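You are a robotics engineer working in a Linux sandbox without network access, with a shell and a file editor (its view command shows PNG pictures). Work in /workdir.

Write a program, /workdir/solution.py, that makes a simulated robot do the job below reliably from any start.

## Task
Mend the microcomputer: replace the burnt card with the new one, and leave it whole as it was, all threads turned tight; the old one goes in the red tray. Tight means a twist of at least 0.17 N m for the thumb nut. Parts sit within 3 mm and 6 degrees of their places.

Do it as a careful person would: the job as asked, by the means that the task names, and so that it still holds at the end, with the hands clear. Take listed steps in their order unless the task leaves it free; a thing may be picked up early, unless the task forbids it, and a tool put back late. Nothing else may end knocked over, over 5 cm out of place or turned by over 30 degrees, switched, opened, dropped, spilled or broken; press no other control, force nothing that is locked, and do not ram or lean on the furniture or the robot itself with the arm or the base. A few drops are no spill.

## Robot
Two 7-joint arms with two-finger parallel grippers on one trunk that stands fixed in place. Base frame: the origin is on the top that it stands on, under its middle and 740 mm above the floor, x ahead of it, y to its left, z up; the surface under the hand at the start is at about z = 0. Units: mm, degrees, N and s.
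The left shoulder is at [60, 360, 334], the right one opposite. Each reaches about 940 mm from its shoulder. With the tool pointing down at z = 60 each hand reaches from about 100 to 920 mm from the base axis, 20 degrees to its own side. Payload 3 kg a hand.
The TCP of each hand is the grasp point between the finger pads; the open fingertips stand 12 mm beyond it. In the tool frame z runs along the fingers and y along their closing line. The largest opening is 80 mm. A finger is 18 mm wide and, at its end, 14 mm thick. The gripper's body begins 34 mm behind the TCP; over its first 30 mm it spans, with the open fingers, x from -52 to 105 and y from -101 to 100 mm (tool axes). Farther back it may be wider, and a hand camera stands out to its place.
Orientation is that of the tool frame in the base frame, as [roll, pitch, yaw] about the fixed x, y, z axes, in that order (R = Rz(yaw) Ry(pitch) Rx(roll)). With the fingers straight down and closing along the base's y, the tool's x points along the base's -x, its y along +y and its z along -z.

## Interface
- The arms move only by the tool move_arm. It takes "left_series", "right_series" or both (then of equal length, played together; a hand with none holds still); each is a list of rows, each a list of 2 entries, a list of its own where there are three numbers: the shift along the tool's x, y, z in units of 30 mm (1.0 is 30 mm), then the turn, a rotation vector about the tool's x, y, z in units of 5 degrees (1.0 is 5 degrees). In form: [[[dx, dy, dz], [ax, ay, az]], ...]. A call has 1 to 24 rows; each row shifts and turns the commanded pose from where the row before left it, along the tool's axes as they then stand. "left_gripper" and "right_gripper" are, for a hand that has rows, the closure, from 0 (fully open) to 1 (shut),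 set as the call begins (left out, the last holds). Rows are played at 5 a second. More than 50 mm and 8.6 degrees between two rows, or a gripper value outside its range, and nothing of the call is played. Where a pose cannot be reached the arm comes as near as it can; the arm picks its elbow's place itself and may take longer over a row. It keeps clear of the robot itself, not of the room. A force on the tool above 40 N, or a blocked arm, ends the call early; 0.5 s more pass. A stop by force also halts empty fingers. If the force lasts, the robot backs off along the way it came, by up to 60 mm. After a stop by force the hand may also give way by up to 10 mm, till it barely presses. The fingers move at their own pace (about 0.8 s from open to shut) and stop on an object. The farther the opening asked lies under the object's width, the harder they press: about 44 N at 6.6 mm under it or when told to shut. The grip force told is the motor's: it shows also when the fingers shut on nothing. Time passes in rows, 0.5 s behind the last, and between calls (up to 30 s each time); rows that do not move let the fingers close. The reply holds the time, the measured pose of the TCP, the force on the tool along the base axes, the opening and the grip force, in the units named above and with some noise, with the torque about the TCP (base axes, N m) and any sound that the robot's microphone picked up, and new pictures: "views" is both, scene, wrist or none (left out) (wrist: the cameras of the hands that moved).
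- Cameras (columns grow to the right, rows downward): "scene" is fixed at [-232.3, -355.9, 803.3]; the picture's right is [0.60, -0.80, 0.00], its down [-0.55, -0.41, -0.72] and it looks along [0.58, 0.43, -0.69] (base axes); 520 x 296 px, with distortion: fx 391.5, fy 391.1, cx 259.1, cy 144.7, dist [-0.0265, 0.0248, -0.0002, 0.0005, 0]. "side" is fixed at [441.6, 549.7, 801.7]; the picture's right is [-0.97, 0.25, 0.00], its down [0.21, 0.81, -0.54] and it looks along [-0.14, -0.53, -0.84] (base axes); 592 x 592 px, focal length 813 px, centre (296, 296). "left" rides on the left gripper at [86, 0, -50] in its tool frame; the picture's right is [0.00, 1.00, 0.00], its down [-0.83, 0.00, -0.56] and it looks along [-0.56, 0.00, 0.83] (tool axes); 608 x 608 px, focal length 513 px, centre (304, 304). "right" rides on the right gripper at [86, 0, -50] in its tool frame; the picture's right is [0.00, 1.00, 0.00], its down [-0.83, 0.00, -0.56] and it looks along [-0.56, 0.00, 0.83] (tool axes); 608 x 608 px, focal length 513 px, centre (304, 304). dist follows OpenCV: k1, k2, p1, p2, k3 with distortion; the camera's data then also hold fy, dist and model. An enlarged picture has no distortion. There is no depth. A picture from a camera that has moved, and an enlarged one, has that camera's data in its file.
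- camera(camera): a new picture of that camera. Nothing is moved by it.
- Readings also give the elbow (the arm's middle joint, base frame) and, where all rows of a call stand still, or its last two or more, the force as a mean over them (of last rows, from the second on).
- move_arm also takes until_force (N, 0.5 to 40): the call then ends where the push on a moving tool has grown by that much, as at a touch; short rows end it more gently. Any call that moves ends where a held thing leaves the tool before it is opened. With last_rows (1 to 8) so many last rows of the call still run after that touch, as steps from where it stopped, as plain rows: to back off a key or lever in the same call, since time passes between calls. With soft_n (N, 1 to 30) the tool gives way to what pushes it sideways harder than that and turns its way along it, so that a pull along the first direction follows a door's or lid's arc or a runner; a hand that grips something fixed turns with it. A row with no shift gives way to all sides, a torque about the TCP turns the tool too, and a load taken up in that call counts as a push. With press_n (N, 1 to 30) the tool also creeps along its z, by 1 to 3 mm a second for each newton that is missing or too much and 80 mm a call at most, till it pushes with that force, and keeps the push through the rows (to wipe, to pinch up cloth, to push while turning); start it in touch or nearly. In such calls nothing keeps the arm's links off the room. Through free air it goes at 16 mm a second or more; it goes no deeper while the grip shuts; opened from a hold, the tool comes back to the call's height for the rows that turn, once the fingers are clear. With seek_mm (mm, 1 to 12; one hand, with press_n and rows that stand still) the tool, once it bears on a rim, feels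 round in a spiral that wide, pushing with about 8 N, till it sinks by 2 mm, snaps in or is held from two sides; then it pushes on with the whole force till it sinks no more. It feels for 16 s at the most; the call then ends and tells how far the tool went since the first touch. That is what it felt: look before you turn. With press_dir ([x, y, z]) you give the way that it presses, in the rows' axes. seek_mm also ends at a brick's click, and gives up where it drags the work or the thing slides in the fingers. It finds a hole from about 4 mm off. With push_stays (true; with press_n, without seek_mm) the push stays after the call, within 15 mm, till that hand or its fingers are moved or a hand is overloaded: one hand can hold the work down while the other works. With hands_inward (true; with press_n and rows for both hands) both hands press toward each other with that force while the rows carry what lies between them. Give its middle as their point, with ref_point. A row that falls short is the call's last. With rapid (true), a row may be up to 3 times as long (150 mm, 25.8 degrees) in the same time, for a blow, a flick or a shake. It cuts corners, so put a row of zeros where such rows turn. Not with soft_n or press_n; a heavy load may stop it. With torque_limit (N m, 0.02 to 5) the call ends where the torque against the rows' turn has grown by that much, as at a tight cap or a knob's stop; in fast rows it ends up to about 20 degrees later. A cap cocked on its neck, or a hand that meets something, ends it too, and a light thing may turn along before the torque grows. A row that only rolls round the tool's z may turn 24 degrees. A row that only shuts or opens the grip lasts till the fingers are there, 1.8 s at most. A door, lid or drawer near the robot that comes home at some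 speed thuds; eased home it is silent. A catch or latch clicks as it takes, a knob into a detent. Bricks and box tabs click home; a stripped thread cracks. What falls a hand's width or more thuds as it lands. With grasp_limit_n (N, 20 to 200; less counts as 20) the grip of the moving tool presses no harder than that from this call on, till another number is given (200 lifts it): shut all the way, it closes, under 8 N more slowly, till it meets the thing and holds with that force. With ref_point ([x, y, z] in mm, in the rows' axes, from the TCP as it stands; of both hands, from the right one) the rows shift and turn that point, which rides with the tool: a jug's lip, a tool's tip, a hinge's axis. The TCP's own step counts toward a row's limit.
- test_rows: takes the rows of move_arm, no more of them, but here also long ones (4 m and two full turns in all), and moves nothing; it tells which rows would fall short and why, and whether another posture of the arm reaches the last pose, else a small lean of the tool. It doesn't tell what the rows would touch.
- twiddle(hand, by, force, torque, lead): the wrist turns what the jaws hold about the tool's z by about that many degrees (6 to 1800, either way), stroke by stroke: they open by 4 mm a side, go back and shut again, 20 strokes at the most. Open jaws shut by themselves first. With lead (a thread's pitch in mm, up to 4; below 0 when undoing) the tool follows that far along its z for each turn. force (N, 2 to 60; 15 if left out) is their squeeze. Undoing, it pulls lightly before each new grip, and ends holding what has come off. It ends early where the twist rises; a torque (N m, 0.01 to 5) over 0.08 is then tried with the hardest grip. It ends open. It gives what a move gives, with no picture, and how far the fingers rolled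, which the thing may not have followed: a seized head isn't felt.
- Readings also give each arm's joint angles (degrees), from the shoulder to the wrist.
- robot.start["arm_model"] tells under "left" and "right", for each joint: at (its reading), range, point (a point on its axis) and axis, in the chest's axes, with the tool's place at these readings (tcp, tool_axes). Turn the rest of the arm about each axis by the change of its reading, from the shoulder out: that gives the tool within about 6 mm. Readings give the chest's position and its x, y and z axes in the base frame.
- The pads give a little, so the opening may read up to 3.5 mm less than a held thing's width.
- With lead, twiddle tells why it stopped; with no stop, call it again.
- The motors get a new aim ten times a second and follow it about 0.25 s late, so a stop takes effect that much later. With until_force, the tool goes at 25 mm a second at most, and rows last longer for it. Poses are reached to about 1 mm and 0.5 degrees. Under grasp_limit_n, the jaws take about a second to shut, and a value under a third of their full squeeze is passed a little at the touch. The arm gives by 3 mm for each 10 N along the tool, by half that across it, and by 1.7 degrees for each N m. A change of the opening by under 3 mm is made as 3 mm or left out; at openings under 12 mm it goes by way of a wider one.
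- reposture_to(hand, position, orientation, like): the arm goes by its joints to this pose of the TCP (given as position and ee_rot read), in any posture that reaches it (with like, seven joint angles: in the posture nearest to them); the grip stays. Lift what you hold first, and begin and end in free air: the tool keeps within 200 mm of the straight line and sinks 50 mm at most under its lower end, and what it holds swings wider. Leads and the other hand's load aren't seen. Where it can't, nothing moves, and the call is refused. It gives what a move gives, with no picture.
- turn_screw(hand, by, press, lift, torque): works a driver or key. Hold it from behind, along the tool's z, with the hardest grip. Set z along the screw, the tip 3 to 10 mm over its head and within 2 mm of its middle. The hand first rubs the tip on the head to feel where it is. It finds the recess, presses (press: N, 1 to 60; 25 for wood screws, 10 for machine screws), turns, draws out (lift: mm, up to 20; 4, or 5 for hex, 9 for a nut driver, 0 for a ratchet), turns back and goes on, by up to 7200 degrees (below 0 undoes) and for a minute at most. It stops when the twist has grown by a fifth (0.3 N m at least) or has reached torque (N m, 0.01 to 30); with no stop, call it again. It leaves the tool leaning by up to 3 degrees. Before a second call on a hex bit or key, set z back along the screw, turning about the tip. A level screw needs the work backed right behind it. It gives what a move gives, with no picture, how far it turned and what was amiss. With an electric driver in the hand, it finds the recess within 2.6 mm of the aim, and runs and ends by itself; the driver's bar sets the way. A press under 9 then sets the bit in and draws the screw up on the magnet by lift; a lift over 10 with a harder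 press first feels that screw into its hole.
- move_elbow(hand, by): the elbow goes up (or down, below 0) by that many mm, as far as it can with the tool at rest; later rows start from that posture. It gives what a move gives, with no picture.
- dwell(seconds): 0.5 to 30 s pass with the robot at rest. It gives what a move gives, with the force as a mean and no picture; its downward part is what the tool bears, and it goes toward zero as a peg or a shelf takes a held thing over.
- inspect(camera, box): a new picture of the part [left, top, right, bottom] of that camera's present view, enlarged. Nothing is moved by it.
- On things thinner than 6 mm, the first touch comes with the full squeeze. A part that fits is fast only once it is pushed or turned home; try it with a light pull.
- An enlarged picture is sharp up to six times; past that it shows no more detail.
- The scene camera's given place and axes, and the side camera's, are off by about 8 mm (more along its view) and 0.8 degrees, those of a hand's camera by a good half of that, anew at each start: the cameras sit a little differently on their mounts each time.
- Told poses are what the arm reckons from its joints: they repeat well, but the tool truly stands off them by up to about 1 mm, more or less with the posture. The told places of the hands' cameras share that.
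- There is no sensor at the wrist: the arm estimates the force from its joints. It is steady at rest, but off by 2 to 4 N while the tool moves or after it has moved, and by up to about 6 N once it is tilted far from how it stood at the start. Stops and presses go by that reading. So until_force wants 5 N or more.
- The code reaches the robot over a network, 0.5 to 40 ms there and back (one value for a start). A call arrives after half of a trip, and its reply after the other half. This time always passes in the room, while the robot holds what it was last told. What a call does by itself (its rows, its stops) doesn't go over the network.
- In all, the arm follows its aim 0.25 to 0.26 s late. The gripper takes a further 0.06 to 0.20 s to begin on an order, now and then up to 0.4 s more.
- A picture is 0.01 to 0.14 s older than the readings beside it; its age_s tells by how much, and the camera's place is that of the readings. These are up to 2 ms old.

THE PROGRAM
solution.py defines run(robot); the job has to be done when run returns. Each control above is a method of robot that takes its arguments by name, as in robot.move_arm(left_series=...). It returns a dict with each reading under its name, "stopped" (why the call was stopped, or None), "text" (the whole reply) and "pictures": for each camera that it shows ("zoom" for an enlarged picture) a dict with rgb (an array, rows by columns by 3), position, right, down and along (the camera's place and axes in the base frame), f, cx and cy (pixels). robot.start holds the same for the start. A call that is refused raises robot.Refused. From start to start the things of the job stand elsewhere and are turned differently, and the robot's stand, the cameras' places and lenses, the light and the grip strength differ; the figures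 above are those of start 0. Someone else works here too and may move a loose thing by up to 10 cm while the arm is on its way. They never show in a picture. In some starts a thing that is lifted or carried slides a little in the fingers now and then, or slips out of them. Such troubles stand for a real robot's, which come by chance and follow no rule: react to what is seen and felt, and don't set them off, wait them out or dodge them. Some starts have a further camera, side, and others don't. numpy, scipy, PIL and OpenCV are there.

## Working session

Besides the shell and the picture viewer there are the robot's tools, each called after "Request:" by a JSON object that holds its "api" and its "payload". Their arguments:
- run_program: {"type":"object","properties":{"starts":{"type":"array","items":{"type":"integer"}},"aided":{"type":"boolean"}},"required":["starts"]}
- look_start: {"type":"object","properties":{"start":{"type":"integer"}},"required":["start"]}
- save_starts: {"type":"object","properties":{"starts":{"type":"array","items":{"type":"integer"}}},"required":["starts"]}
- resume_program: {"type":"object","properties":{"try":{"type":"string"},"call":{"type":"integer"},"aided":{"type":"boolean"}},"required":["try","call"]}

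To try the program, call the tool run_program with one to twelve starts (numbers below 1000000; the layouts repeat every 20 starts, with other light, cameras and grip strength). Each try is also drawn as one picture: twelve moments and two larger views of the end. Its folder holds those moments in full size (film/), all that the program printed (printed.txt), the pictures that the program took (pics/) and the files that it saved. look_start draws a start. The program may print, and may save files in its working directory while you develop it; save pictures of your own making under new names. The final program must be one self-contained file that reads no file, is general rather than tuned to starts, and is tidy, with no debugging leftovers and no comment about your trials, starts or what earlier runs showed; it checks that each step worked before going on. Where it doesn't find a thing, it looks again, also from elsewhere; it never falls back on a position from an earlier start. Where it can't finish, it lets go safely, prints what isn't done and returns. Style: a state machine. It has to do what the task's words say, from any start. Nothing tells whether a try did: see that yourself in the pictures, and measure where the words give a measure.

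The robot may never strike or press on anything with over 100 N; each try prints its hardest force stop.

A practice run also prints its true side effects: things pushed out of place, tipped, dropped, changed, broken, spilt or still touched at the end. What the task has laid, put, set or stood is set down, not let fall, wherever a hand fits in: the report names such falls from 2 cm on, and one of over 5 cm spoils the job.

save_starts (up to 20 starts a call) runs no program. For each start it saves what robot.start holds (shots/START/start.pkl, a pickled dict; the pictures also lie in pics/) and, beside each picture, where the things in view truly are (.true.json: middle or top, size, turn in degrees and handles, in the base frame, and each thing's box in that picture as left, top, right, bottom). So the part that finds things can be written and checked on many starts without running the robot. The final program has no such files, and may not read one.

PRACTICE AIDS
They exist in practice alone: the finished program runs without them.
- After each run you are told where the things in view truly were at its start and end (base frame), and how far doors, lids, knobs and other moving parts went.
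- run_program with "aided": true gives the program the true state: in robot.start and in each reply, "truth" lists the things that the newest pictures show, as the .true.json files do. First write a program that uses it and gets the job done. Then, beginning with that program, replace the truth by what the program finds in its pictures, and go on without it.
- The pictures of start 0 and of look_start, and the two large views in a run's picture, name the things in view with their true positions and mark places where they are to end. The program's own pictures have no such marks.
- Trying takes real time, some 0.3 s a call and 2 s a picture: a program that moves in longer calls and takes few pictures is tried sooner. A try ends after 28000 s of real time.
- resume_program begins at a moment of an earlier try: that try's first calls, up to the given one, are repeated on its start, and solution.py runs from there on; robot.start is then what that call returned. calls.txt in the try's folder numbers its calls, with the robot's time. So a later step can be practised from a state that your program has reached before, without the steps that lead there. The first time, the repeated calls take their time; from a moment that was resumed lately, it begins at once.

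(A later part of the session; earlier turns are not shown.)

```bash
cd /workdir/dev; sed -n 431,860p job.py
```

```text
        """Grips and lifts a thing. Where the hand has no room, or keeps missing it, it is brought into the open first."""
        for moves in range(4):
            self.locate(thing)
            arm, grip, tight = self.plan_grip(thing)
            tight += 30 * self.missed(grip, 25, 180) if arm else 0
            if tight < 55 or moves == 3 or not self.bring_out(thing, tight):
                break
        if arm is None:
            raise Trouble(f'there is no way to take the {thing.name}')
        self.use(arm)
        self.travel(drawn_back(grip, 45), opening=thing.opening)
        before = thing.middle
        self.confirm(thing)
        grip = pose(thing.middle - before) @ grip
        self.grasp(thing, min(thing.grips(thing.T), key=lambda T: angle_between(T, grip) + distance(T, grip), default=grip))
        self.lift()

    def approach(self, grip):
        """Feels the way to a grip. True if the hand got there, or nearly."""
        arm = self.arm
        arm.go(drawn_back(grip, 35), 10)
        touched = arm.feel(drawn_back(grip, 6), 9, 5) or arm.feel(grip, 6, 1.5)
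        there = distance(arm.T, grip) <= 6
        if touched:
            arm.go(drawn_back(arm.T, 2))
        return there

    def grasp(self, thing, grip):
        if not self.approach(grip) or not self.arm.shut(thing):
            thing.lose()
            self.misses.append(grip)
            raise Trouble(f'the fingers missed the {thing.name}')
        self.hold(thing)

    def hold(self, thing):
        arm = self.arm
        arm.load, arm.hold, arm.gripped = thing, thing.squared(inv(arm.T) @ thing.T), arm.width
        self.room.remove(thing.name)
        if thing is self.lid:
            self.cage.closed = False

    def lift(self, pull=None):
        """Lifts the load clear of its seat. A card that stands askew is first set straight, so that it does not bind."""
        arm, thing = self.arm, self.arm.load
        T = arm.T @ arm.hold
        if isinstance(thing, Card) and 3 < tilt_of(T) < 25:
            straight = upright(*carry(T, (0, 0, -55)), yaw_of(T)) @ pose((0, 0, 55))
            arm.feel(straight @ inv(arm.hold), 10)
        start = arm.T
        if arm.feel(raised(start, thing.lift), pull or thing.pull, 2.5) or arm.force[2] < -11:
            self.misses.append(start)
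            if arm.feel(raised(start, -3), 11, 2):
                self.release(steady=False)
            raise Trouble(f'the {thing.name} is caught')
        self.regard()

    def lower(self, goal):
        """Lowers the load till it touches; that has to be at about the goal's height."""
        arm = self.arm
        if arm.feel(raised(goal, 10), 9, 5):
            raise Trouble(f'something was in the way of the {arm.load.name}')
        arm.feel(raised(goal, -8), 5, 1.2)

    def release(self, steady=True):
        """Lets the load go and draws the hand back. Unless it stands steady, it has to be sought afterwards."""
        arm, thing = self.arm, self.arm.load
        self.found(thing, arm.T @ arm.hold)
        if not steady:
            thing.lose()
        arm.open(thing.opening)
        arm.go(drawn_back(arm.T, 45), 15)

    def resting(self, tilt):
        """The tool pose over the origin, at this tilt, in which the hand or its load just touches the bench."""
        tool = hand_pose(0, 0, 0, 0, tilt)
        return raised(tool, -carry(tool, self.arm.cloud)[:, 2].min())

    def spot_for(self, tool, footprint, *next_uses):
        """A free spot for the load that also suits the first of the next uses (arm, tool pose) that it can."""
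        arm, thing = self.arm, self.arm.load
        spots = (self.room.free_spot([(arm, raised(tool, 4)), use], footprint, thing.opening) for use in next_uses)
        spot = next((spot for spot in spots if spot is not None), None)
        note('    spot', show(spot))  #dev
        self.room.remove('doubtful spot')
        if spot is None:
            raise Trouble(f'there is no room for the {thing.name}')
        return spot

    def touch_bench(self, tool, footprint, *next_uses):
        """Sets the load on a free spot. One where it meets something is not chosen the next time."""
        spot = self.spot_for(tool, footprint, *next_uses)
        self.travel(raised(spot @ tool, 30))
        self.room.place('doubtful spot', carry(spot, footprint) * (1, 1, 0))
        self.lower(spot @ tool)
        self.room.remove('doubtful spot')

    def put_down(self):
        """Puts the load on the bench, as nearly at rest as the hand allows, where it can be taken in a better grip."""
        arm, thing, lean = self.arm, self.arm.load, lean_of(self.arm.hold)
        wanted = min((wrap(lean + rest) for rest in thing.rests), key=lambda tilt: abs(tilt - 15))
        tilt = np.clip(wanted, *LOW_TILTS)
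        again = hand_pose(0, 0, 18, 0, np.clip(wrap(tilt - lean), *LOW_TILTS))
        taker = arm if self.able(thing, arm, arm.hold) else self.other(arm)
        tool = self.resting(tilt)
        self.touch_bench(tool, carry(tool @ arm.hold, thing.cloud), (taker, again), (arm, again), (arm, raised(tool, 4)))
        self.release(steady=abs(wanted - tilt) < 5 and tilt_of(arm.T @ arm.hold) < 15)
        if thing.T is not None:
            self.confirm(thing)

    def pivot(self):
        """Trails the card's lower edge over the bench while the hand sinks and rights itself, so that the card swings into line."""
        arm, card, lean = self.arm, self.arm.load, lean_of(self.arm.hold)
        way, hinge = np.sign(lean), pose(carry(arm.hold, (0, 0, -5)))
        tilt = np.clip(lean + 15 * way, *PIVOT_TILTS)
        start, slant = self.resting(tilt), min(abs(tilt), 36)
        x, y, height = (start @ hinge)[:3, 3]
        length = height / np.cos(np.radians(tilt - lean))
        sink = height - length * np.cos(np.radians(slant))
        end = hand_pose(x + 5 * way * sink, y, height - sink, 0, way * slant) @ inv(hinge)
        self.touch_bench(start, carry_each([start @ arm.hold, end @ arm.hold], card.cloud).reshape(-1, 3), (arm, end))
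        bench = arm.T @ inv(start)
        arm.play([STILL], 0, grasp_limit_n=20)
        arm.feel(bench @ end, 25, 2.5)
        slant = np.degrees(np.arccos(min((inv(bench) @ arm.T @ hinge)[2, 3] / length, 1)))
        arm.hold = hinge @ pose(R=turn('y', lean - way * (180 - tilt_of(arm.T) - slant))) @ inv(hinge) @ arm.hold
        arm.shut(card)
        arm.go(raised(arm.T, 30), 5)
        self.regard()

    def fetch(self, thing):
        """Gets a thing into a hand that can bring it to its place; if need be, by way of the bench."""
        for _ in range(6):
            if self.arm.load is not thing:
                self.take(thing)
            arm = self.arm
            if not self.hindrance(thing, arm, arm.hold):
                return arm
            if self.can_pivot(thing, arm, arm.hold):
                self.pivot()
            else:
                self.put_down()
        raise Trouble(f'the {thing.name} cannot be got into a good grip')

    def aim(self, thing):
        """Measures the load once more, over its place."""
        self.regard()
        if self.hindrance(thing, self.arm, self.arm.hold):
            raise Trouble(f'the {thing.name} has turned in the fingers')

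    # The states

    def survey(self):
        arm, views = self.left, []
        for either in (self.left, self.right):
            either.rise(400)
            either.go(either.round_shoulder(0, 380))
        self.right.stand_by()
        for x, y, tilt in ((385, 570, 34), (385, 450, 34), (350, 60, 15), (270, 160, 34), (270, -110, 34)):
            arm.swing(hand_pose(x, y, 430, 0, tilt))
            views.append(arm.look())
        self.spot_cage(views)
        arm.swing(self.over_cage(arm, 360))
        self.calibrate()
        for view in views:
            view.T = view.told @ arm.mount
        self.room = Room(views, [self.left.shoulder, self.right.shoulder], self.cage.T[:2, 3])
        self.found(self.cage, self.cage.T)
        for thing, z in ((self.tray, 0), (self.new, STANDING_TOP)):
            guesses = [(score - tilt_of(T) / 300 - distance(T, self.cage.T) / 1500, T) for k in range(len(views))
                       for score, T in thing.guesses(views[k:] + views[:k], None, [z + thing.centre[2]])]
            score, T = max(guesses, key=first, default=(0, None))
            note('    survey', thing.name, round(score, 2), show(T))  #dev
            if score > 0.3:
                self.found(thing, upright(*carry(T, thing.centre)[:2], z, yaw_of(T)))
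            thing.lose(thing.T if score > 0.3 else self.cage.T)

    def grip_on_stud(self, nut, yaw):
        """Takes a fresh grip on a nut that sits on its stud, at this yaw of the wrist."""
        arm = self.arm
        arm.roll_to(yaw, opening=nut.opening - 3)
        grip = nut.grip(nut.T, hand_pose(0, 0, 0, yaw)[:3, :3])
        if arm.z > grip[2, 3] + 10:
            arm.go(raised(grip, 20), 10)
            touched = arm.feel(grip, 8, 4)
        else:
            touched = arm.go(grip)
        if touched or not arm.shut(nut):
            nut.lose()
            raise Trouble(f'the fingers missed the {nut.name}')

    def undo(self, nut):
        if nut.height is None:
            return
        arm = self.usual[nut]
        self.see_cage(arm, 165, nut.side * STUD_Y)
        low, high = arm.roll_range(nut.middle)
        for _ in range(14):
            self.grip_on_stud(nut, low)
            if arm.roll_to(high):
                raise Trouble(f'the {nut.name} does not turn')
            self.on_stud(nut, min(nut.height + PITCH * (high - low) / 360, THREAD))
            before = arm.z
            if nut.height > THREAD / 2 and not arm.feel(raised(arm.T, 6), 5, 1):
                nut.T, nut.height = raised(nut.T, arm.z - before), None
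                self.hold(nut)
                return self.lift()
            arm.open(nut.opening - 3)
        raise Trouble(f'the {nut.name} does not come off')

    def park(self, thing):
        """Puts a thing down, upright and with room about it. One that has fallen like that may stay."""
        if self.arm.load is not thing:
            self.locate(thing)
            if thing in self.nuts and thing.height is not None:
                return f'undo the {thing.name}'
            self.room.remove(thing.name)
            clear = self.room.height(carry(thing.T, thing.cloud), 8) < 1
            arm, grip, _ = self.plan_grip(thing)
            if clear and arm and tilt_of(thing.T) < thing.level and not self.hindrance(thing, arm, inv(grip) @ thing.T):
                return None
            self.take(thing)
        self.put_down()
        return f'put the {thing.name} aside'

    def plan_lay(self, arm, hold):
        """The cost and tool pose for holding the burnt card as flat as the room allows, its low edge in the tray."""
        tools = np.array([self.tray.T @ hand_pose(0, 0, 0, yaw, tilt) for tilt in range(-25, 56, 5) for yaw in range(0, 360, 10)])
        cards, costs = tools @ hold, []
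        for tool, card in zip(tools, cards):
            down = -card[:2, 2] / (np.linalg.norm(card[:2, 2]) + 1e-6)
            tool[:2, 3] += self.tray.T[:2, 3] - carry(card, (0, 0, -70))[:2] + 35 * down
            tool[2, 3] += Tray.FLOOR - carry(tool @ hold, self.old.cloud)[:, 2].min()
            steep = np.degrees(np.arccos(min(abs(card[2, 1]), 1)))
            costs.append(max(steep, 30) + 100 * (steep > 68) + 0.2 * abs(wrap(yaw_of(tool) - yaw_of(self.tray.T), 90)))
        costs = costs + arm.strain(tools) + self.room.crowding(tools, self.old.opening) + [25 * self.missed(T, 25, 20) for T in tools]
        return next(((costs[k], tools[k]) for k in np.argsort(costs) if costs[k] < 125 and arm.reaches(tools[k])), (np.inf, None))

    def pull(self):
        card = self.old
        if self.slot is not None and (card.T is None or self.arm.load):
            return
        self.use(self.left)
        self.locate(self.tray)
        view = self.see_cage(self.left, 165)
        yellow = painted([view], np.array([self.cage.slot(y) for y in Cage.SLOTS]), Card.paint[:1])
        note('    slots', yellow)  #dev
        if yellow.max() < 0.15:
            raise Trouble('none of the cards is like the new one')
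        self.slot = Cage.SLOTS[yellow.argmax()]
        self.cage.filled = [y for y in Cage.SLOTS if y != self.slot]
        self.found(card, self.cage.slot(self.slot))
        grips = [self.slot_grip(card, self.left, tilt) for tilt in (0, -15, 25)]
        costs = [self.plan_lay(self.left, inv(grip) @ card.T)[0] for grip in grips]
        note('    lays', np.array(costs))  #dev
        self.grasp_in_slot(card, grips[np.argmin(np.add(costs, (0, 12, 12)))])
        self.lift(pull=20)

    def slot_grip(self, card, arm, tilt):
        like = card.T @ hand_pose(0, 0, 0, 90 * arm.sense, tilt)
        return min(card.grips(card.T), key=lambda T: angle_between(T, like))

    def grasp_in_slot(self, card, grip):
        self.arm.go(drawn_back(grip, 45), opening=card.opening)
        self.grasp(card, grip)

    def scrap(self):
        card, tray = self.old, self.tray
        self.locate(tray)
        if self.arm.load is not card:
            self.locate(card)
            offset = carry(inv(tray.T) @ card.T, (0, 0, -35))
            if np.abs(offset[:2]).max() < 30 and offset[2] < 22:
                return None
            self.take(card)
        goal = self.plan_lay(self.arm, self.arm.hold)[1]
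        note('    lay', show(goal))  #dev
        if goal is None:
            self.put_down()
            raise Trouble('the tray cannot be reached in this grip')
        self.travel(raised(goal, 45))
        before = tray.T
        self.confirm(tray)
        self.misses.append(goal)
        self.lower(pose(tray.T[:3, 3] - before[:3, 3]) @ goal)
        self.release(steady=False)
        return 'lay the burnt card in the tray'

    def in_slot(self, T):
        """True if a card at this pose stands in the slot's guides."""
        offset = inv(self.cage.slot(self.slot)) @ T
        return np.all(np.abs(offset[:3, 3]) < (3, 5, 6)) and angle_between(offset, pose()) < 6

    def insert(self):
        card = self.new
        if not self.arm.load:
            self.use(self.right)
            self.locate(card)
        self.locate(self.cage)
        if not self.arm.load and self.in_slot(card.T):
            return
        arm = self.fetch(card)
        self.travel(raised(self.cage.slot(self.slot), 90) @ inv(arm.hold))
        self.confirm(self.cage)
        arm.descend(raised(self.cage.slot(self.slot), 50) @ inv(arm.hold))
        self.aim(card)
        self.confirm(self.cage)
        goal = self.cage.slot(self.slot) @ inv(arm.hold)
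        arm.settle(raised(goal, 42))
        arm.feel(raised(goal, -3), 8, 2)
        if arm.z > goal[2, 3] + 5:
            raise Trouble('the new card does not go into its slot')

    def seat(self):
        """The card is home when it has snapped in, or stands as low as the others after being pressed twice."""
        card = self.new
        self.locate(self.cage)
        self.locate(card)
        if not self.in_slot(self.arm.T @ self.arm.hold if self.arm.load else card.T):
            return 'put the new card in its slot'
        if not self.arm.load:
            self.see_cage(self.right, 165)
            self.found(card, self.cage.slot(self.slot))
            self.grasp_in_slot(card, self.slot_grip(card, self.right, 0))
        arm = self.arm
        arm.play([STILL] * 10, press_n=28, press_dir=(-arm.T[2, :3]).tolist())
        snapped, self.presses = 'snap' in arm.reply['text'], self.presses + 1
        arm.play(arm.rows([arm.T, raised(arm.T, GIVE * max(arm.force[2], 0))], 3))
        self.release()
        view = self.see_cage(arm, 165)
        T, share = fit([view], Model(card.solids[:1]), self.cage.slot(self.slot), (2, 0.3, 3, 0, 2, 0), (12, 6, 3, 2))
        note('    seated', snapped, show(inv(self.cage.slot(self.slot)) @ T), share); compare(card, T)  #dev
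        if not snapped and (self.presses < 2 or T[2, 3] > self.cage.slot(self.slot)[2, 3] + 1.5):
            raise Trouble('the new card has not snapped in')
        self.cage.filled = Cage.SLOTS

    def lid_is_on(self):
        """It lies this low only with the studs in its holes. The cage may have shifted a little as it went on."""
        offset = inv(self.cage.last) @ self.lid.T
        return np.all(np.abs(offset[:3, 3]) < (12, 12, 2.5)) and tilt_of(offset) < 2 and abs(wrap(yaw_of(offset), 180)) < 10

    def close(self):
        lid = self.lid
        if self.arm.load is not lid:
            self.locate(lid)
            if self.lid_is_on():
                self.cage.closed = True
                return self.found(self.cage, upright(*lid.T[:2, 3], LID_TOP, yaw_of(lid.T)))
            if lid.bottom < LID_TOP / 2:
                self.see_cage(self.plan_grip(lid)[0] or self.arm, 165)
        arm = self.fetch(lid)
        self.travel(raised(self.cage.last, 30) @ inv(arm.hold))
        self.aim(lid)
        goal = self.cage.last @ inv(arm.hold)
        arm.settle(raised(goal, 16))
        if not arm.ease_on(raised(goal, -6), 7, 1.5, within=8):
            self.put_down()
            raise Trouble('the lid does not go over the studs')
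        self.release()
        self.confirm(lid)
        return 'put the lid on'

    def nut_over_stud(self, nut, height):
        """The tool pose that holds a nut upright, with its foot over the stud, this high above its seat."""
        arm = self.arm
        tool = self.over_cage(arm, 0) @ pose(R=turn('y', lean_of(arm.hold)))
        foot = (0, 0, -nut.LENGTH)
        return pose(carry(self.stud(nut, height), foot) - carry(tool @ arm.hold, foot)) @ tool

    def set_nut(self, nut):
        self.locate(self.cage)
        self.locate(nut)
        if nut.height is not None:
            return
        arm = self.fetch(nut)
        self.travel(self.nut_over_stud(nut, 30))
        self.confirm(self.cage)
        self.aim(nut)
        seat = self.nut_over_stud(nut, 0)
        arm.settle(raised(seat, 14))
        if not arm.ease_on(raised(seat, 2), 5, 1, within=THREAD):
            raise Trouble(f'the {nut.name} does not go over its stud')
        self.release()
        self.on_stud(nut, THREAD)

    def gauge(self, nut):
        """Measures how far a nut on its stud stands above its seat."""
        T, share = fit([self.arm.look()], nut.model_at(nut.T), nut.T, (0.7, 0.7, 2, 0, 0, 0), (12, 6, 3, 2))
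        note('    height', show(T), round(share, 2)); compare(nut, T)  #dev
        if share > 0.5:
            self.on_stud(nut, nut.height + T[2, 3] - nut.T[2, 3])

    def tighten(self, nut):
        """Runs the nut down in long strokes, pressing till the thread has caught, and then pulls it tight."""
        again = f'set the {nut.name} on its stud'
        if nut.height is None:
            return again
        arm = self.usual[nut]
        self.see_cage(arm, 165, nut.side * STUD_Y)
        low, high = arm.roll_range(nut.middle)
        stalls = 0
        for _ in range(20):
            self.grip_on_stud(nut, high)
            press = {'press_n': 5} if nut.height > THREAD - 1.2 else {}
            stopped = arm.roll_to(low, torque_limit=0.3, **press)
            self.on_stud(nut, nut.height - PITCH * (high - arm.heading(arm.T)) / 360)
            arm.open(nut.opening - 3)
            self.gauge(nut)
            stalls = stalls + 1 if stopped or nut.height > THREAD - 1.2 else 0
            if stalls > 4 or (stopped and nut.height < 1.5):
                break
        if nut.height > 1.5:
            self.undo(nut)
            return again
        self.grip_on_stud(nut, (low + high) / 2)
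        for _ in range(2):
            arm.read(self.robot.twiddle(hand=arm.hand, by=720, force=nut.squeeze, torque=0.3, lead=PITCH))
            if 'rose to the torque' not in arm.reply['text']:
                raise Trouble(f'the {nut.name} is not tight yet')
        self.see_cage(arm, 165, nut.side * STUD_Y)
        return None


def run(robot):
    robot = Counted(robot)  #dev
    return develop(robot, Job)  #dev
    Job(robot).run()
```

```bash
cd /workdir/dev; cat arm.py room.py
```

```text
POINT_DOWN = turn('y', 180)
STILL = [[0, 0, 0], [0, 0, 0]]
FINGERTIP, EYE = 13.3, np.array([86, 0, -50])
BENCH_DEPTH = 630.0
HAND_BODY = np.vstack([block((-20, 20), (-101, 101), (-34, -34), 20), block((-52, -52), (-18, 18), (-85, -45), 20),
                       block((66, 110), (-24, 24), (-62, -36), 26), block((-30, 30), (-101, 101), (-100, -100), 40)]
                      + [arc((0, 0, z), radius, count=16).points for radius, z in ((88, -105), (70, -170), (70, -250))])


class Trouble(Exception):
    """A step did not go as it should."""


def hand_pose(x, y, z, yaw=0.0, tilt=0.0):
    """Fingers down; at yaw 0 they close along y. A tilt of 34 makes the camera look straight down."""
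    return pose((x, y, z), turn('z', yaw) @ POINT_DOWN @ turn('y', tilt))


def lean_of(hold):
    """The tilt of the hand at which a thing held like this is upright."""
    return np.degrees(np.arctan2(hold[0, 2], -hold[2, 2]))


def finger_cloud(opening):
    finger = block((-9, 9), (opening / 2 + 2, opening / 2 + 14), (-8, FINGERTIP), 12)
    return np.vstack([finger, finger * (1, -1, 1)])


def rubbing(tools, opening, pillars):
    """For each tool pose, how much the fingers meet or pinch some pillars (x, y, half length, half width, top)."""
    swept = block((-9, 9), (-opening / 2 - 14, opening / 2 + 14), (-20, FINGERTIP - 1), 4)
    x, y, z = np.moveaxis(carry_each(tools, swept), -1, 0)
    gaps = np.min([np.max([np.abs(x - u) - length, np.abs(y - v) - width, z - top], 0) for u, v, length, width, top in pillars], 0)
    return np.sqrt(np.sum(np.maximum(2 - gaps, 0), 1))


class Arm:
    """One arm with its gripper and hand camera. `load` is the thing it holds, `hold` that thing's pose in the tool."""

    def __init__(self, robot, hand):
        self.robot, self.hand = robot, hand
        self.sense = 1 if hand == 'right' else -1
        model = robot.start['arm_model'][hand]
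        chest = pose(robot.start['chest position'], np.transpose(robot.start['chest axes']))
        self.pivots, self.axes = carry(chest, model['point']), model['axis'] @ chest[:3, :3].T
        self.home, self.home_angles = chest @ pose(model['tcp'], np.transpose(model['tool_axes'])), model['at']
        self.limits = np.transpose(model['range'])
        self.shoulder = self.pivots[0, :2]
        self.mount = self.load = self.hold = None
        self.barred, self.twisted, self.gripped = [], False, 0.0
        self.read(robot.start)

    def read(self, reply):
        self.reply = reply
        self.T = pose(reply[self.hand + '_position'],
                      Rot.from_euler('xyz', reply[self.hand + '_ee_rot'], degrees=True).as_matrix())
        self.width, self.force = reply[self.hand + '_width'], reply[self.hand + '_wrist_force']
        trace(self)  #dev
        if self.load and (self.width < 0.6 * self.gripped - 0.2 or 'left the tool' in (reply['stopped'] or '')):
            thing, self.load = self.load, None
            thing.lose(self.T @ self.hold)
            raise Trouble(f'the {thing.name} slipped out of the fingers')
        return reply['stopped']

    @property
    def z(self):
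        return self.T[2, 3]

    @property
    def cloud(self):
        """Points on the hand and its load, in the tool frame."""
        return np.vstack([HAND_BODY, finger_cloud(self.width)] + ([carry(self.hold, self.load.cloud)] if self.load else []))

    def bearing(self, p):
        """Direction and distance of a point from the shoulder's upright axis."""
        d = np.asarray(p)[..., :2] - self.shoulder
        return np.degrees(np.arctan2(d[..., 1], d[..., 0])), np.hypot(d[..., 0], d[..., 1])

    def roll_range(self, p):
        """The lowest and highest yaw that the wrist allows at a point."""
        middle = self.bearing(p)[0] + 45 * self.sense
        return middle - 140, middle + 140

    def heading(self, T):
        """The yaw of a tool pose, counted so that the wrist never has to pass its stop."""
        middle = np.mean(self.roll_range(T[..., :3, 3]), 0)
        return middle + wrap(np.degrees(np.arctan2(-T[..., 0, 1], T[..., 1, 1])) - middle)

    def strain(self, T):
        """A cost for tool poses near the arm's limits, the robot itself or the back of the bench; infinite beyond them."""
        wrist = T[..., :3, 3] - 207 * T[..., :3, 2]
        radius = self.bearing(wrist)[1]
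        outward = np.degrees(np.arcsin(np.sum(T[..., :2, 2] * (wrist[..., :2] - self.shoulder), -1) / radius))
        bend = (radius - 330) / 9 + (wrist[..., 2] - 207) / 7 - outward
        trunk, other = (np.linalg.norm(wrist[..., :2] - place, axis=-1) for place in (0, self.shoulder * (1, -1)))
        roll = np.abs(self.heading(T) - np.mean(self.roll_range(T[..., :3, 3]), 0))
        cost = (10 * (ramp(radius, 325, 280) + ramp(radius, 690, 760) + ramp(roll, 115, 145)) + roll / 60
                + 20 * (ramp(radius, 725, 760) + ramp(trunk, 160, 110) + ramp(other, 270, 170) + ramp(bend, 10, -25)))
        within = (radius > 280) & (radius < 760) & (roll < 145) & (bend > -28)
        return np.where(within & (other > 210) & (wrist[..., 0] < BENCH_DEPTH - 70), cost, np.inf)

    def tool_at(self, angles):
        T = pose()
        turns = Rot.from_rotvec(self.axes * np.subtract(angles, self.home_angles)[:, None], degrees=True)
        for pivot, R in zip(self.pivots, turns.as_matrix()):
            T = T @ pose(pivot - R @ pivot, R)
        return T @ self.home

    def posture(self, T):
        """Joint angles that reach a tool pose with the elbow uppermost, or None."""
        if np.isinf(self.strain(T)):
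            return None

        def errors(angles):
            miss = inv(T) @ self.tool_at(angles)
            return np.r_[miss[:3, 3], 3 * Rot.from_matrix(miss[:3, :3]).as_rotvec(degrees=True), 0.03 * angles[2]]

        direction = self.bearing(carry(T, (0, 0, -207)))[0]
        start = np.array([self.sense * direction, 0, 0, 130, 0, 50, self.sense * (direction - self.heading(T))])
        low, high = self.limits.copy()
        low[[2, 4, 5]], high[[2, 4]] = (-25, -75, -28), (25, 75)
        found = least_squares(errors, np.clip(start, low + 1, high - 1), bounds=(low, high), x_scale=30, max_nfev=30)
        return found.x if np.abs(found.fun[:6]).max() < 1 else None

    def reaches(self, T):
        """True if the arm can come down on a pose, and has not failed to get to one like it before."""
        if sum(np.linalg.norm((T - other)[:2, 3]) < 45 and angle_between(T, other) < 22 for other in self.barred) > 1:
            return False
        return self.posture(T) is not None and self.posture(raised(T, 70)) is not None

    def path(self, ends, step, finer=1):
        """Poses along the straight line between two, or along an arc where the line passes too near the shoulder."""
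        places = np.array([T[:3, 3] for T in ends])
        yaws = [self.heading(T) for T in ends]
        leans = [turn('z', -yaw) @ T[:3, :3] for yaw, T in zip(yaws, ends)]
        lean = Rot.from_matrix(leans[0].T @ leans[1]).as_rotvec()
        angle = abs(yaws[1] - yaws[0]) + np.degrees(np.linalg.norm(lean))
        count = finer * int(np.ceil(max(np.linalg.norm(places[1] - places[0]) / step, angle / 8.4, 1)))
        points = np.linspace(*places, count + 1)
        directions, radii = self.bearing(places)
        if self.bearing(points)[1].min() < min(320, *radii) - 2:
            directions, radii = np.radians(np.linspace(*directions, count + 1)), np.linspace(*radii, count + 1)
            points[:, :2] = self.shoulder + radii[:, None] * np.c_[np.cos(directions), np.sin(directions)]
        return np.array([pose(point, turn('z', np.interp(s, (0, 1), yaws)) @ leans[0] @ Rot.from_rotvec(s * lean).as_matrix())
                         for point, s in zip(points, np.linspace(0, 1, count + 1))])

    def play(self, rows, opening=None, **options):
        """Plays rows. Returns why they were stopped, or None."""
        if opening is not None:
            options[self.hand + '_gripper'] = float(1 - opening / 80)
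        for start in range(0, len(rows), 24):
            stopped = self.read(self.robot.move_arm(**{self.hand + '_series': rows[start:start + 24]}, **options))
            if stopped or 'out of reach' in self.reply['text']:
                return stopped
        return None

    def rows(self, path, step):
        """The rows that lead from the present pose through all of a path but its first pose."""
        poses, rows = [self.T], []
        for T in path[1:]:
            count = int(np.ceil(max(distance(T, poses[-1]) / (1.3 * step), angle_between(T, poses[-1]) / 8.55))) or 1
            turned = Rot.from_matrix(poses[-1][:3, :3].T @ T[:3, :3]).as_rotvec() / count
            for point in np.linspace(poses[-1][:3, 3], T[:3, 3], count + 1)[1:]:
                rows.append([(carry(inv(poses[-1]), point) / 30).tolist(), (np.degrees(turned) / 5).tolist()])
                poses.append(pose(point, poses[-1][:3, :3] @ Rot.from_rotvec(turned).as_matrix()))
        return rows

    def follow(self, path, step, **options):
        """Moves along a path. True if something stopped the hand; where the arm falls short, it goes back."""
        if self.play(self.rows(path, step), **options):
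            return True
        if distance(self.T, path[-1]) > 8 or angle_between(self.T, path[-1]) > 5:
            self.barred += [path[-1]] * (2 if distance(self.T, path[-1]) < 40 else 1)
            self.twisted = True
            reached = np.argmin([distance(self.T, T) + angle_between(self.T, T) for T in path])
            self.play(self.rows(path[reached::-1], step), until_force=9)
            raise Trouble(f'the {self.hand} hand did not get where it was sent')
        return False

    def go_along(self, path, step, **options):
        if self.follow(path, step, **options):
            raise Trouble(f'something was in the way of the {self.hand} hand')

    def go(self, goal, step=35.0, **options):
        """Moves through free air."""
        self.go_along(self.path((self.T, goal), step), step, **options)

    def descend(self, goal):
        """Moves toward a pose near things, ready to stop."""
        self.go(goal, 5, until_force=9)

    def settle(self, goal):
        """Comes down on a pose in short moves, each of which corrects what the one before missed."""
        for height in (5, 2, 0):
            self.go(raised(goal, height), 5)

    def feel(self, goal, force=6.0, step=2.0, **options):
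        """Moves slowly toward a pose. True if something stopped the hand on the way."""
        return self.follow(self.path((self.T, goal), step), step, until_force=force, **options)

    def ease_on(self, goal, force, step, within):
        """Lowers a load with a hole, feeling round if it bears on the stud. True if it ends this near to the pose."""
        self.feel(goal, force, step)
        if self.z > goal[2, 3] + within:
            self.play([STILL] * 2, press_n=6, seek_mm=3)
        return self.z <= goal[2, 3] + within

    def rise(self, z, step=35.0):
        if self.z < z - 1:
            self.go(raised(self.T, z - self.z), step)

    def raise_elbow(self):
        """Brings the elbow uppermost again if it has sagged to one side."""
        toward_wrist = self.bearing(carry(self.T, (0, 0, -207)))[0]
        toward_elbow, radius = self.bearing(self.reply[self.hand + '_elbow'])
        if radius * abs(np.sin(np.radians(toward_elbow - toward_wrist))) > 50:
            self.read(self.robot.move_elbow(hand=self.hand, by=300))

    def swing(self, goal):
        """Moves by the joints, high over everything, into the posture with the elbow uppermost."""
        angles = self.posture(goal)
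        if angles is None:
            raise Trouble(f'a place is out of the {self.hand} arm\'s reach')
        self.read(self.robot.reposture_to(
            hand=self.hand, position=goal[:3, 3].tolist(), like=angles.tolist(),
            orientation=Rot.from_matrix(goal[:3, :3]).as_euler('xyz', degrees=True).tolist()))
        self.twisted = False

    def round_shoulder(self, direction, radius):
        x, y = self.shoulder + radius * turn('z', direction * self.sense)[:2, 0]
        return hand_pose(x, y, 400, direction * self.sense)

    def stand_by(self):
        """Swings the raised arm out to its own side, out of the other's way."""
        self.swing(self.round_shoulder(0, 380))
        self.swing(self.round_shoulder(-85, 590))

    def roll_to(self, yaw, **options):
        """Turns about the fingers' axis. Returns why it was stopped, or None."""
        degrees = self.heading(self.T) - yaw
        count = int(np.ceil(abs(degrees) / 23.9)) or 1
        return self.play([[[0, 0, 0], [0, 0, degrees / count / 5]]] * count, **options)

    def open(self, opening):
        self.load = None
        self.play([STILL], opening)

    def shut(self, thing):
        """Grips a thing. True if the fingers stopped at about its width."""
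        self.play([STILL], 0, grasp_limit_n=thing.squeeze)
        return 0.6 * thing.width < self.width < thing.width + 4

    def look(self, at_load=False):
        """A new picture, in which the fingers count as screens; so does the load, unless it is what is looked at."""
        screens = [(FINGER, self.T @ pose(R=turn('z', side)) @ pose((0, self.width / 2, 0))) for side in (0, 180)]
        if self.load and not at_load:
            screens += [(solid, self.T @ self.hold) for solid in self.load.solids]
        return View(self.robot.camera(camera=self.hand)['pictures'][self.hand], self.mount, screens)


class Room:
    """Heights of what stands on the bench, on a grid; what was not seen to be bare top counts as tall."""
    CELL, CORNER, SHAPE = 4.0, np.array([-60.0, -620.0]), (190, 350)
    UNKNOWN, WALL = 130.0, 400.0

    def __init__(self, views, shoulders, work):
        self.xy = self.CORNER + self.CELL * np.stack(np.indices(self.SHAPE), -1)
        pixels = [view.project(np.dstack([self.xy, np.zeros(self.SHAPE)])) for view in views]
        seen = np.array([view.sees(uv) for view, uv in zip(views, pixels)])
        warm, green = np.moveaxis([view.sample(view.hues, uv) for view, uv in zip(views, pixels)], -1, 0)
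        plain = seen & (np.abs(green - np.median(green[seen])) < 0.3)
        mat, wood = np.percentile(warm[plain], (6, 80))
        bare = plain & ((np.abs(warm - mat) < 0.16) | (np.abs(warm - wood - 0.14) < 0.33))
        blocked = cv2.morphologyEx((~bare.any(0)).astype(np.uint8), cv2.MORPH_OPEN, np.ones((3, 3)))
        self.fixed = np.where(seen.any(0), self.UNKNOWN * blocked, self.WALL)
        self.add_leaflet(blocked * seen.any(0), 1 - blocked, work)
        robot = [((0, 0), 66, 110), ((-20, 0), 50, self.WALL)] + [(shoulder, 104, self.WALL) for shoulder in shoulders]
        for centre, radius, height in robot:
            self.fixed[np.linalg.norm(self.xy - centre, axis=-1) < radius] = height
        self.fixed[(self.xy[..., 0] < -40) | (self.xy[..., 0] > BENCH_DEPTH)] = self.WALL
        self.things, self.grown = {}, {}

    def add_leaflet(self, blocked, bare, work):
        """Finds the leaflet, a tall board that leans back behind the work, as a wedge."""
        behind = (self.xy[..., 0] > work[0] + 80) & (np.abs(self.xy[..., 1] - work[1]) < 260)
        steps = self.CELL * np.arange(-70, 71)
        grid = np.stack(np.meshgrid(steps, steps, indexing='ij'), -1)
        evidence = cv2.copyMakeBorder(np.float32(blocked) - bare, 70, 70, 70, 70, cv2.BORDER_CONSTANT)
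        best, foot = 0.6, None
        for yaw in range(-40, 41, 2):
            depth, along = np.moveaxis(grid @ turn('z', yaw)[:2, :2], -1, 0)
            board = (depth >= 0) & (depth < 60) & (np.abs(along) < 210)
            around = (depth > -30) & (depth < 60) & (np.abs(along) < 240)
            score = cv2.matchTemplate(evidence, np.float32(2 * board) - around, cv2.TM_CCORR) / around.sum() * behind
            cell = np.unravel_index(score.argmax(), score.shape)
            if score[cell] > best:
                best, foot = score[cell], upright(*self.xy[cell], 0, yaw)
        note('leaflet', round(best, 2), show(foot))  #dev
        if foot is not None:
            depth, along = np.moveaxis((self.xy - foot[:2, 3]) @ foot[:2, :2], -1, 0)
            wedge = (depth > -12) & (np.abs(along) < 215)
            self.fixed[wedge] = np.where(depth > 200, self.WALL, np.clip(2 * depth + 15, 0, 270))[wedge]

    def cells(self, points):
        cells = np.round((points[..., :2] - self.CORNER) / self.CELL).astype(int)
        return tuple(np.moveaxis(np.clip(cells, 0, np.subtract(self.SHAPE, 1)), -1, 0))

    def spread(self, heights, margin):
        size = 2 * round(margin / self.CELL) + 1
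        return cv2.dilate(heights, cv2.getStructuringElement(cv2.MORPH_ELLIPSE, (size, size)))

    def place(self, name, points):
        """Notes where a known thing stands now. The first time, it takes the place of its blot in the map."""
        heights = np.zeros(self.SHAPE)
        np.maximum.at(heights, self.cells(points), np.maximum(points[:, 2], 2))
        if name not in self.things:
            outline = cv2.convexHull(np.int32(np.column_stack(self.cells(points)[::-1])))
            blot = self.spread(cv2.fillConvexPoly(np.zeros(self.SHAPE, np.uint8), outline, 1), 24)
            self.fixed[(blot > 0) & (self.fixed == self.UNKNOWN)] = 0
        self.things[name], self.grown = heights, {}

    def remove(self, name):
        self.things[name], self.grown = np.zeros(self.SHAPE), {}

    def gap(self, points, margin=10):
        """How far each set of points (..., n, 3) stays above what stands within `margin` of it."""
        if margin not in self.grown:
            self.grown[margin] = self.spread(np.max([self.fixed, *self.things.values()], 0), margin)
        return np.min(points[..., 2] - self.grown[margin][self.cells(points)], -1)

    def height(self, points, margin):
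        """The height of the tallest thing within `margin` of each set of points, seen from above."""
        return -self.gap(points * (1, 1, 0), margin)

    def crowding(self, tools, opening):
        """A cost for each tool pose: 0 where the hand is well clear of everything, 50 or more where it may touch."""
        body, fingers = carry_each(tools, HAND_BODY), carry_each(tools, finger_cloud(opening))
        return sum(cost * (self.gap(body, margin) < 4) + cost / 2 * (self.gap(fingers, margin) < 0.5)
                   for margin, cost in ((4, 100), (12, 10), (20, 3)))

    def safe_heights(self, tools, cloud):
        """For each tool pose, the height at which a cloud (tool frame) is well clear of what is below it."""
        points = carry_each(tools, cloud) - tools[:, None, 2:3, 3] * UP
        return np.minimum(np.maximum(15 - self.gap(points), 30 - points[..., 2].min(1)), 350)

    def ways_out(self, footprint):
        """Ways to draw a footprint along the bench, each a series of shifts and turns, with costs for what it bumps into."""
        about, shares = pose(footprint.mean(0)), np.linspace(0, 1, 13)[:, None] ** (1, 1, 1, 1, 1, 2)
        moves = np.array([(*shift, 0, 0, yaw) for far in (25, 45, 70, 100, 140)
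                          for shift in arc((0, 0, 0), far, count=24).points for yaw in (0, -20, 20, -45, 45, -80, 80)])
        ways = about @ nudge((moves[:, None] * shares).reshape(-1, 6)) @ inv(about)
        bumps = (self.height(carry_each(ways, footprint)[:, :, None], 8) > 1).mean(1).reshape(len(moves), -1)
        costs = 800 * (bumps - np.minimum.accumulate(bumps, 1)).max(1) + 100 * bumps.mean(1) + 300 * bumps[:, -1]
        return ways.reshape(len(moves), -1, 4, 4), costs + np.linalg.norm(moves * (1, 1, 1, 1, 1, 2), axis=1) / 15

    def overhang(self, frames):
        """A cost for working at places so near to something tall that the hand or the forearm has little room."""
        to_wall, to_leaflet, to_cage = (
            self.CELL * cv2.distanceTransform(np.uint8(~tall), cv2.DIST_L2, 5)[self.cells(frames[:, :3, 3])]
            for tall in (self.fixed == self.WALL, (self.fixed > 150) & (self.fixed < self.WALL), self.things['cage'] > 0))
        return 600 * ramp(to_wall, 150, 75) + 600 * ramp(to_leaflet, 215, 65) + 500 * ramp(to_cage, 120, 40)

    def free_spot(self, uses, footprint, opening):
        """The best shift and turn along the bench for a thing's footprint and the (arm, tool pose) pairs that go with it."""
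        places = np.dstack([self.xy, np.zeros(self.SHAPE)])[::4, ::4].reshape(-1, 1, 3)
        frames = nudge([(*place, 0, 0, yaw) for place in places[self.height(places, 30) < 1, 0] for yaw in range(0, 360, 15)])
        arm, tools = uses[0][0], frames @ uses[0][1]
        costs = (np.linalg.norm((tools - arm.T)[:, :2, 3], axis=1) + 0.6 * np.abs(arm.heading(tools) - arm.heading(arm.T))
                 + 8 * sum(user.strain(frames @ T) for user, T in uses) + self.overhang(frames))
        order = np.argsort(costs)[:np.isfinite(costs).sum()]
        for some in np.array_split(order, len(order) // 4000 + 1):
            under = carry_each(frames[some], footprint)
            crowding = sum(self.crowding(frames[some] @ T, opening) for _, T in uses)
            crowding = crowding + sum(cost * (self.height(under, margin) > 1) for margin, cost in ((16, 100), (28, 8), (44, 4)))
            best = np.argsort(costs[some] + 12 * crowding)
            for frame in frames[some][best[crowding[best] < 30][:40]]:
                if all(user.reaches(frame @ T) for user, T in uses):
                    return frame
        return None
```

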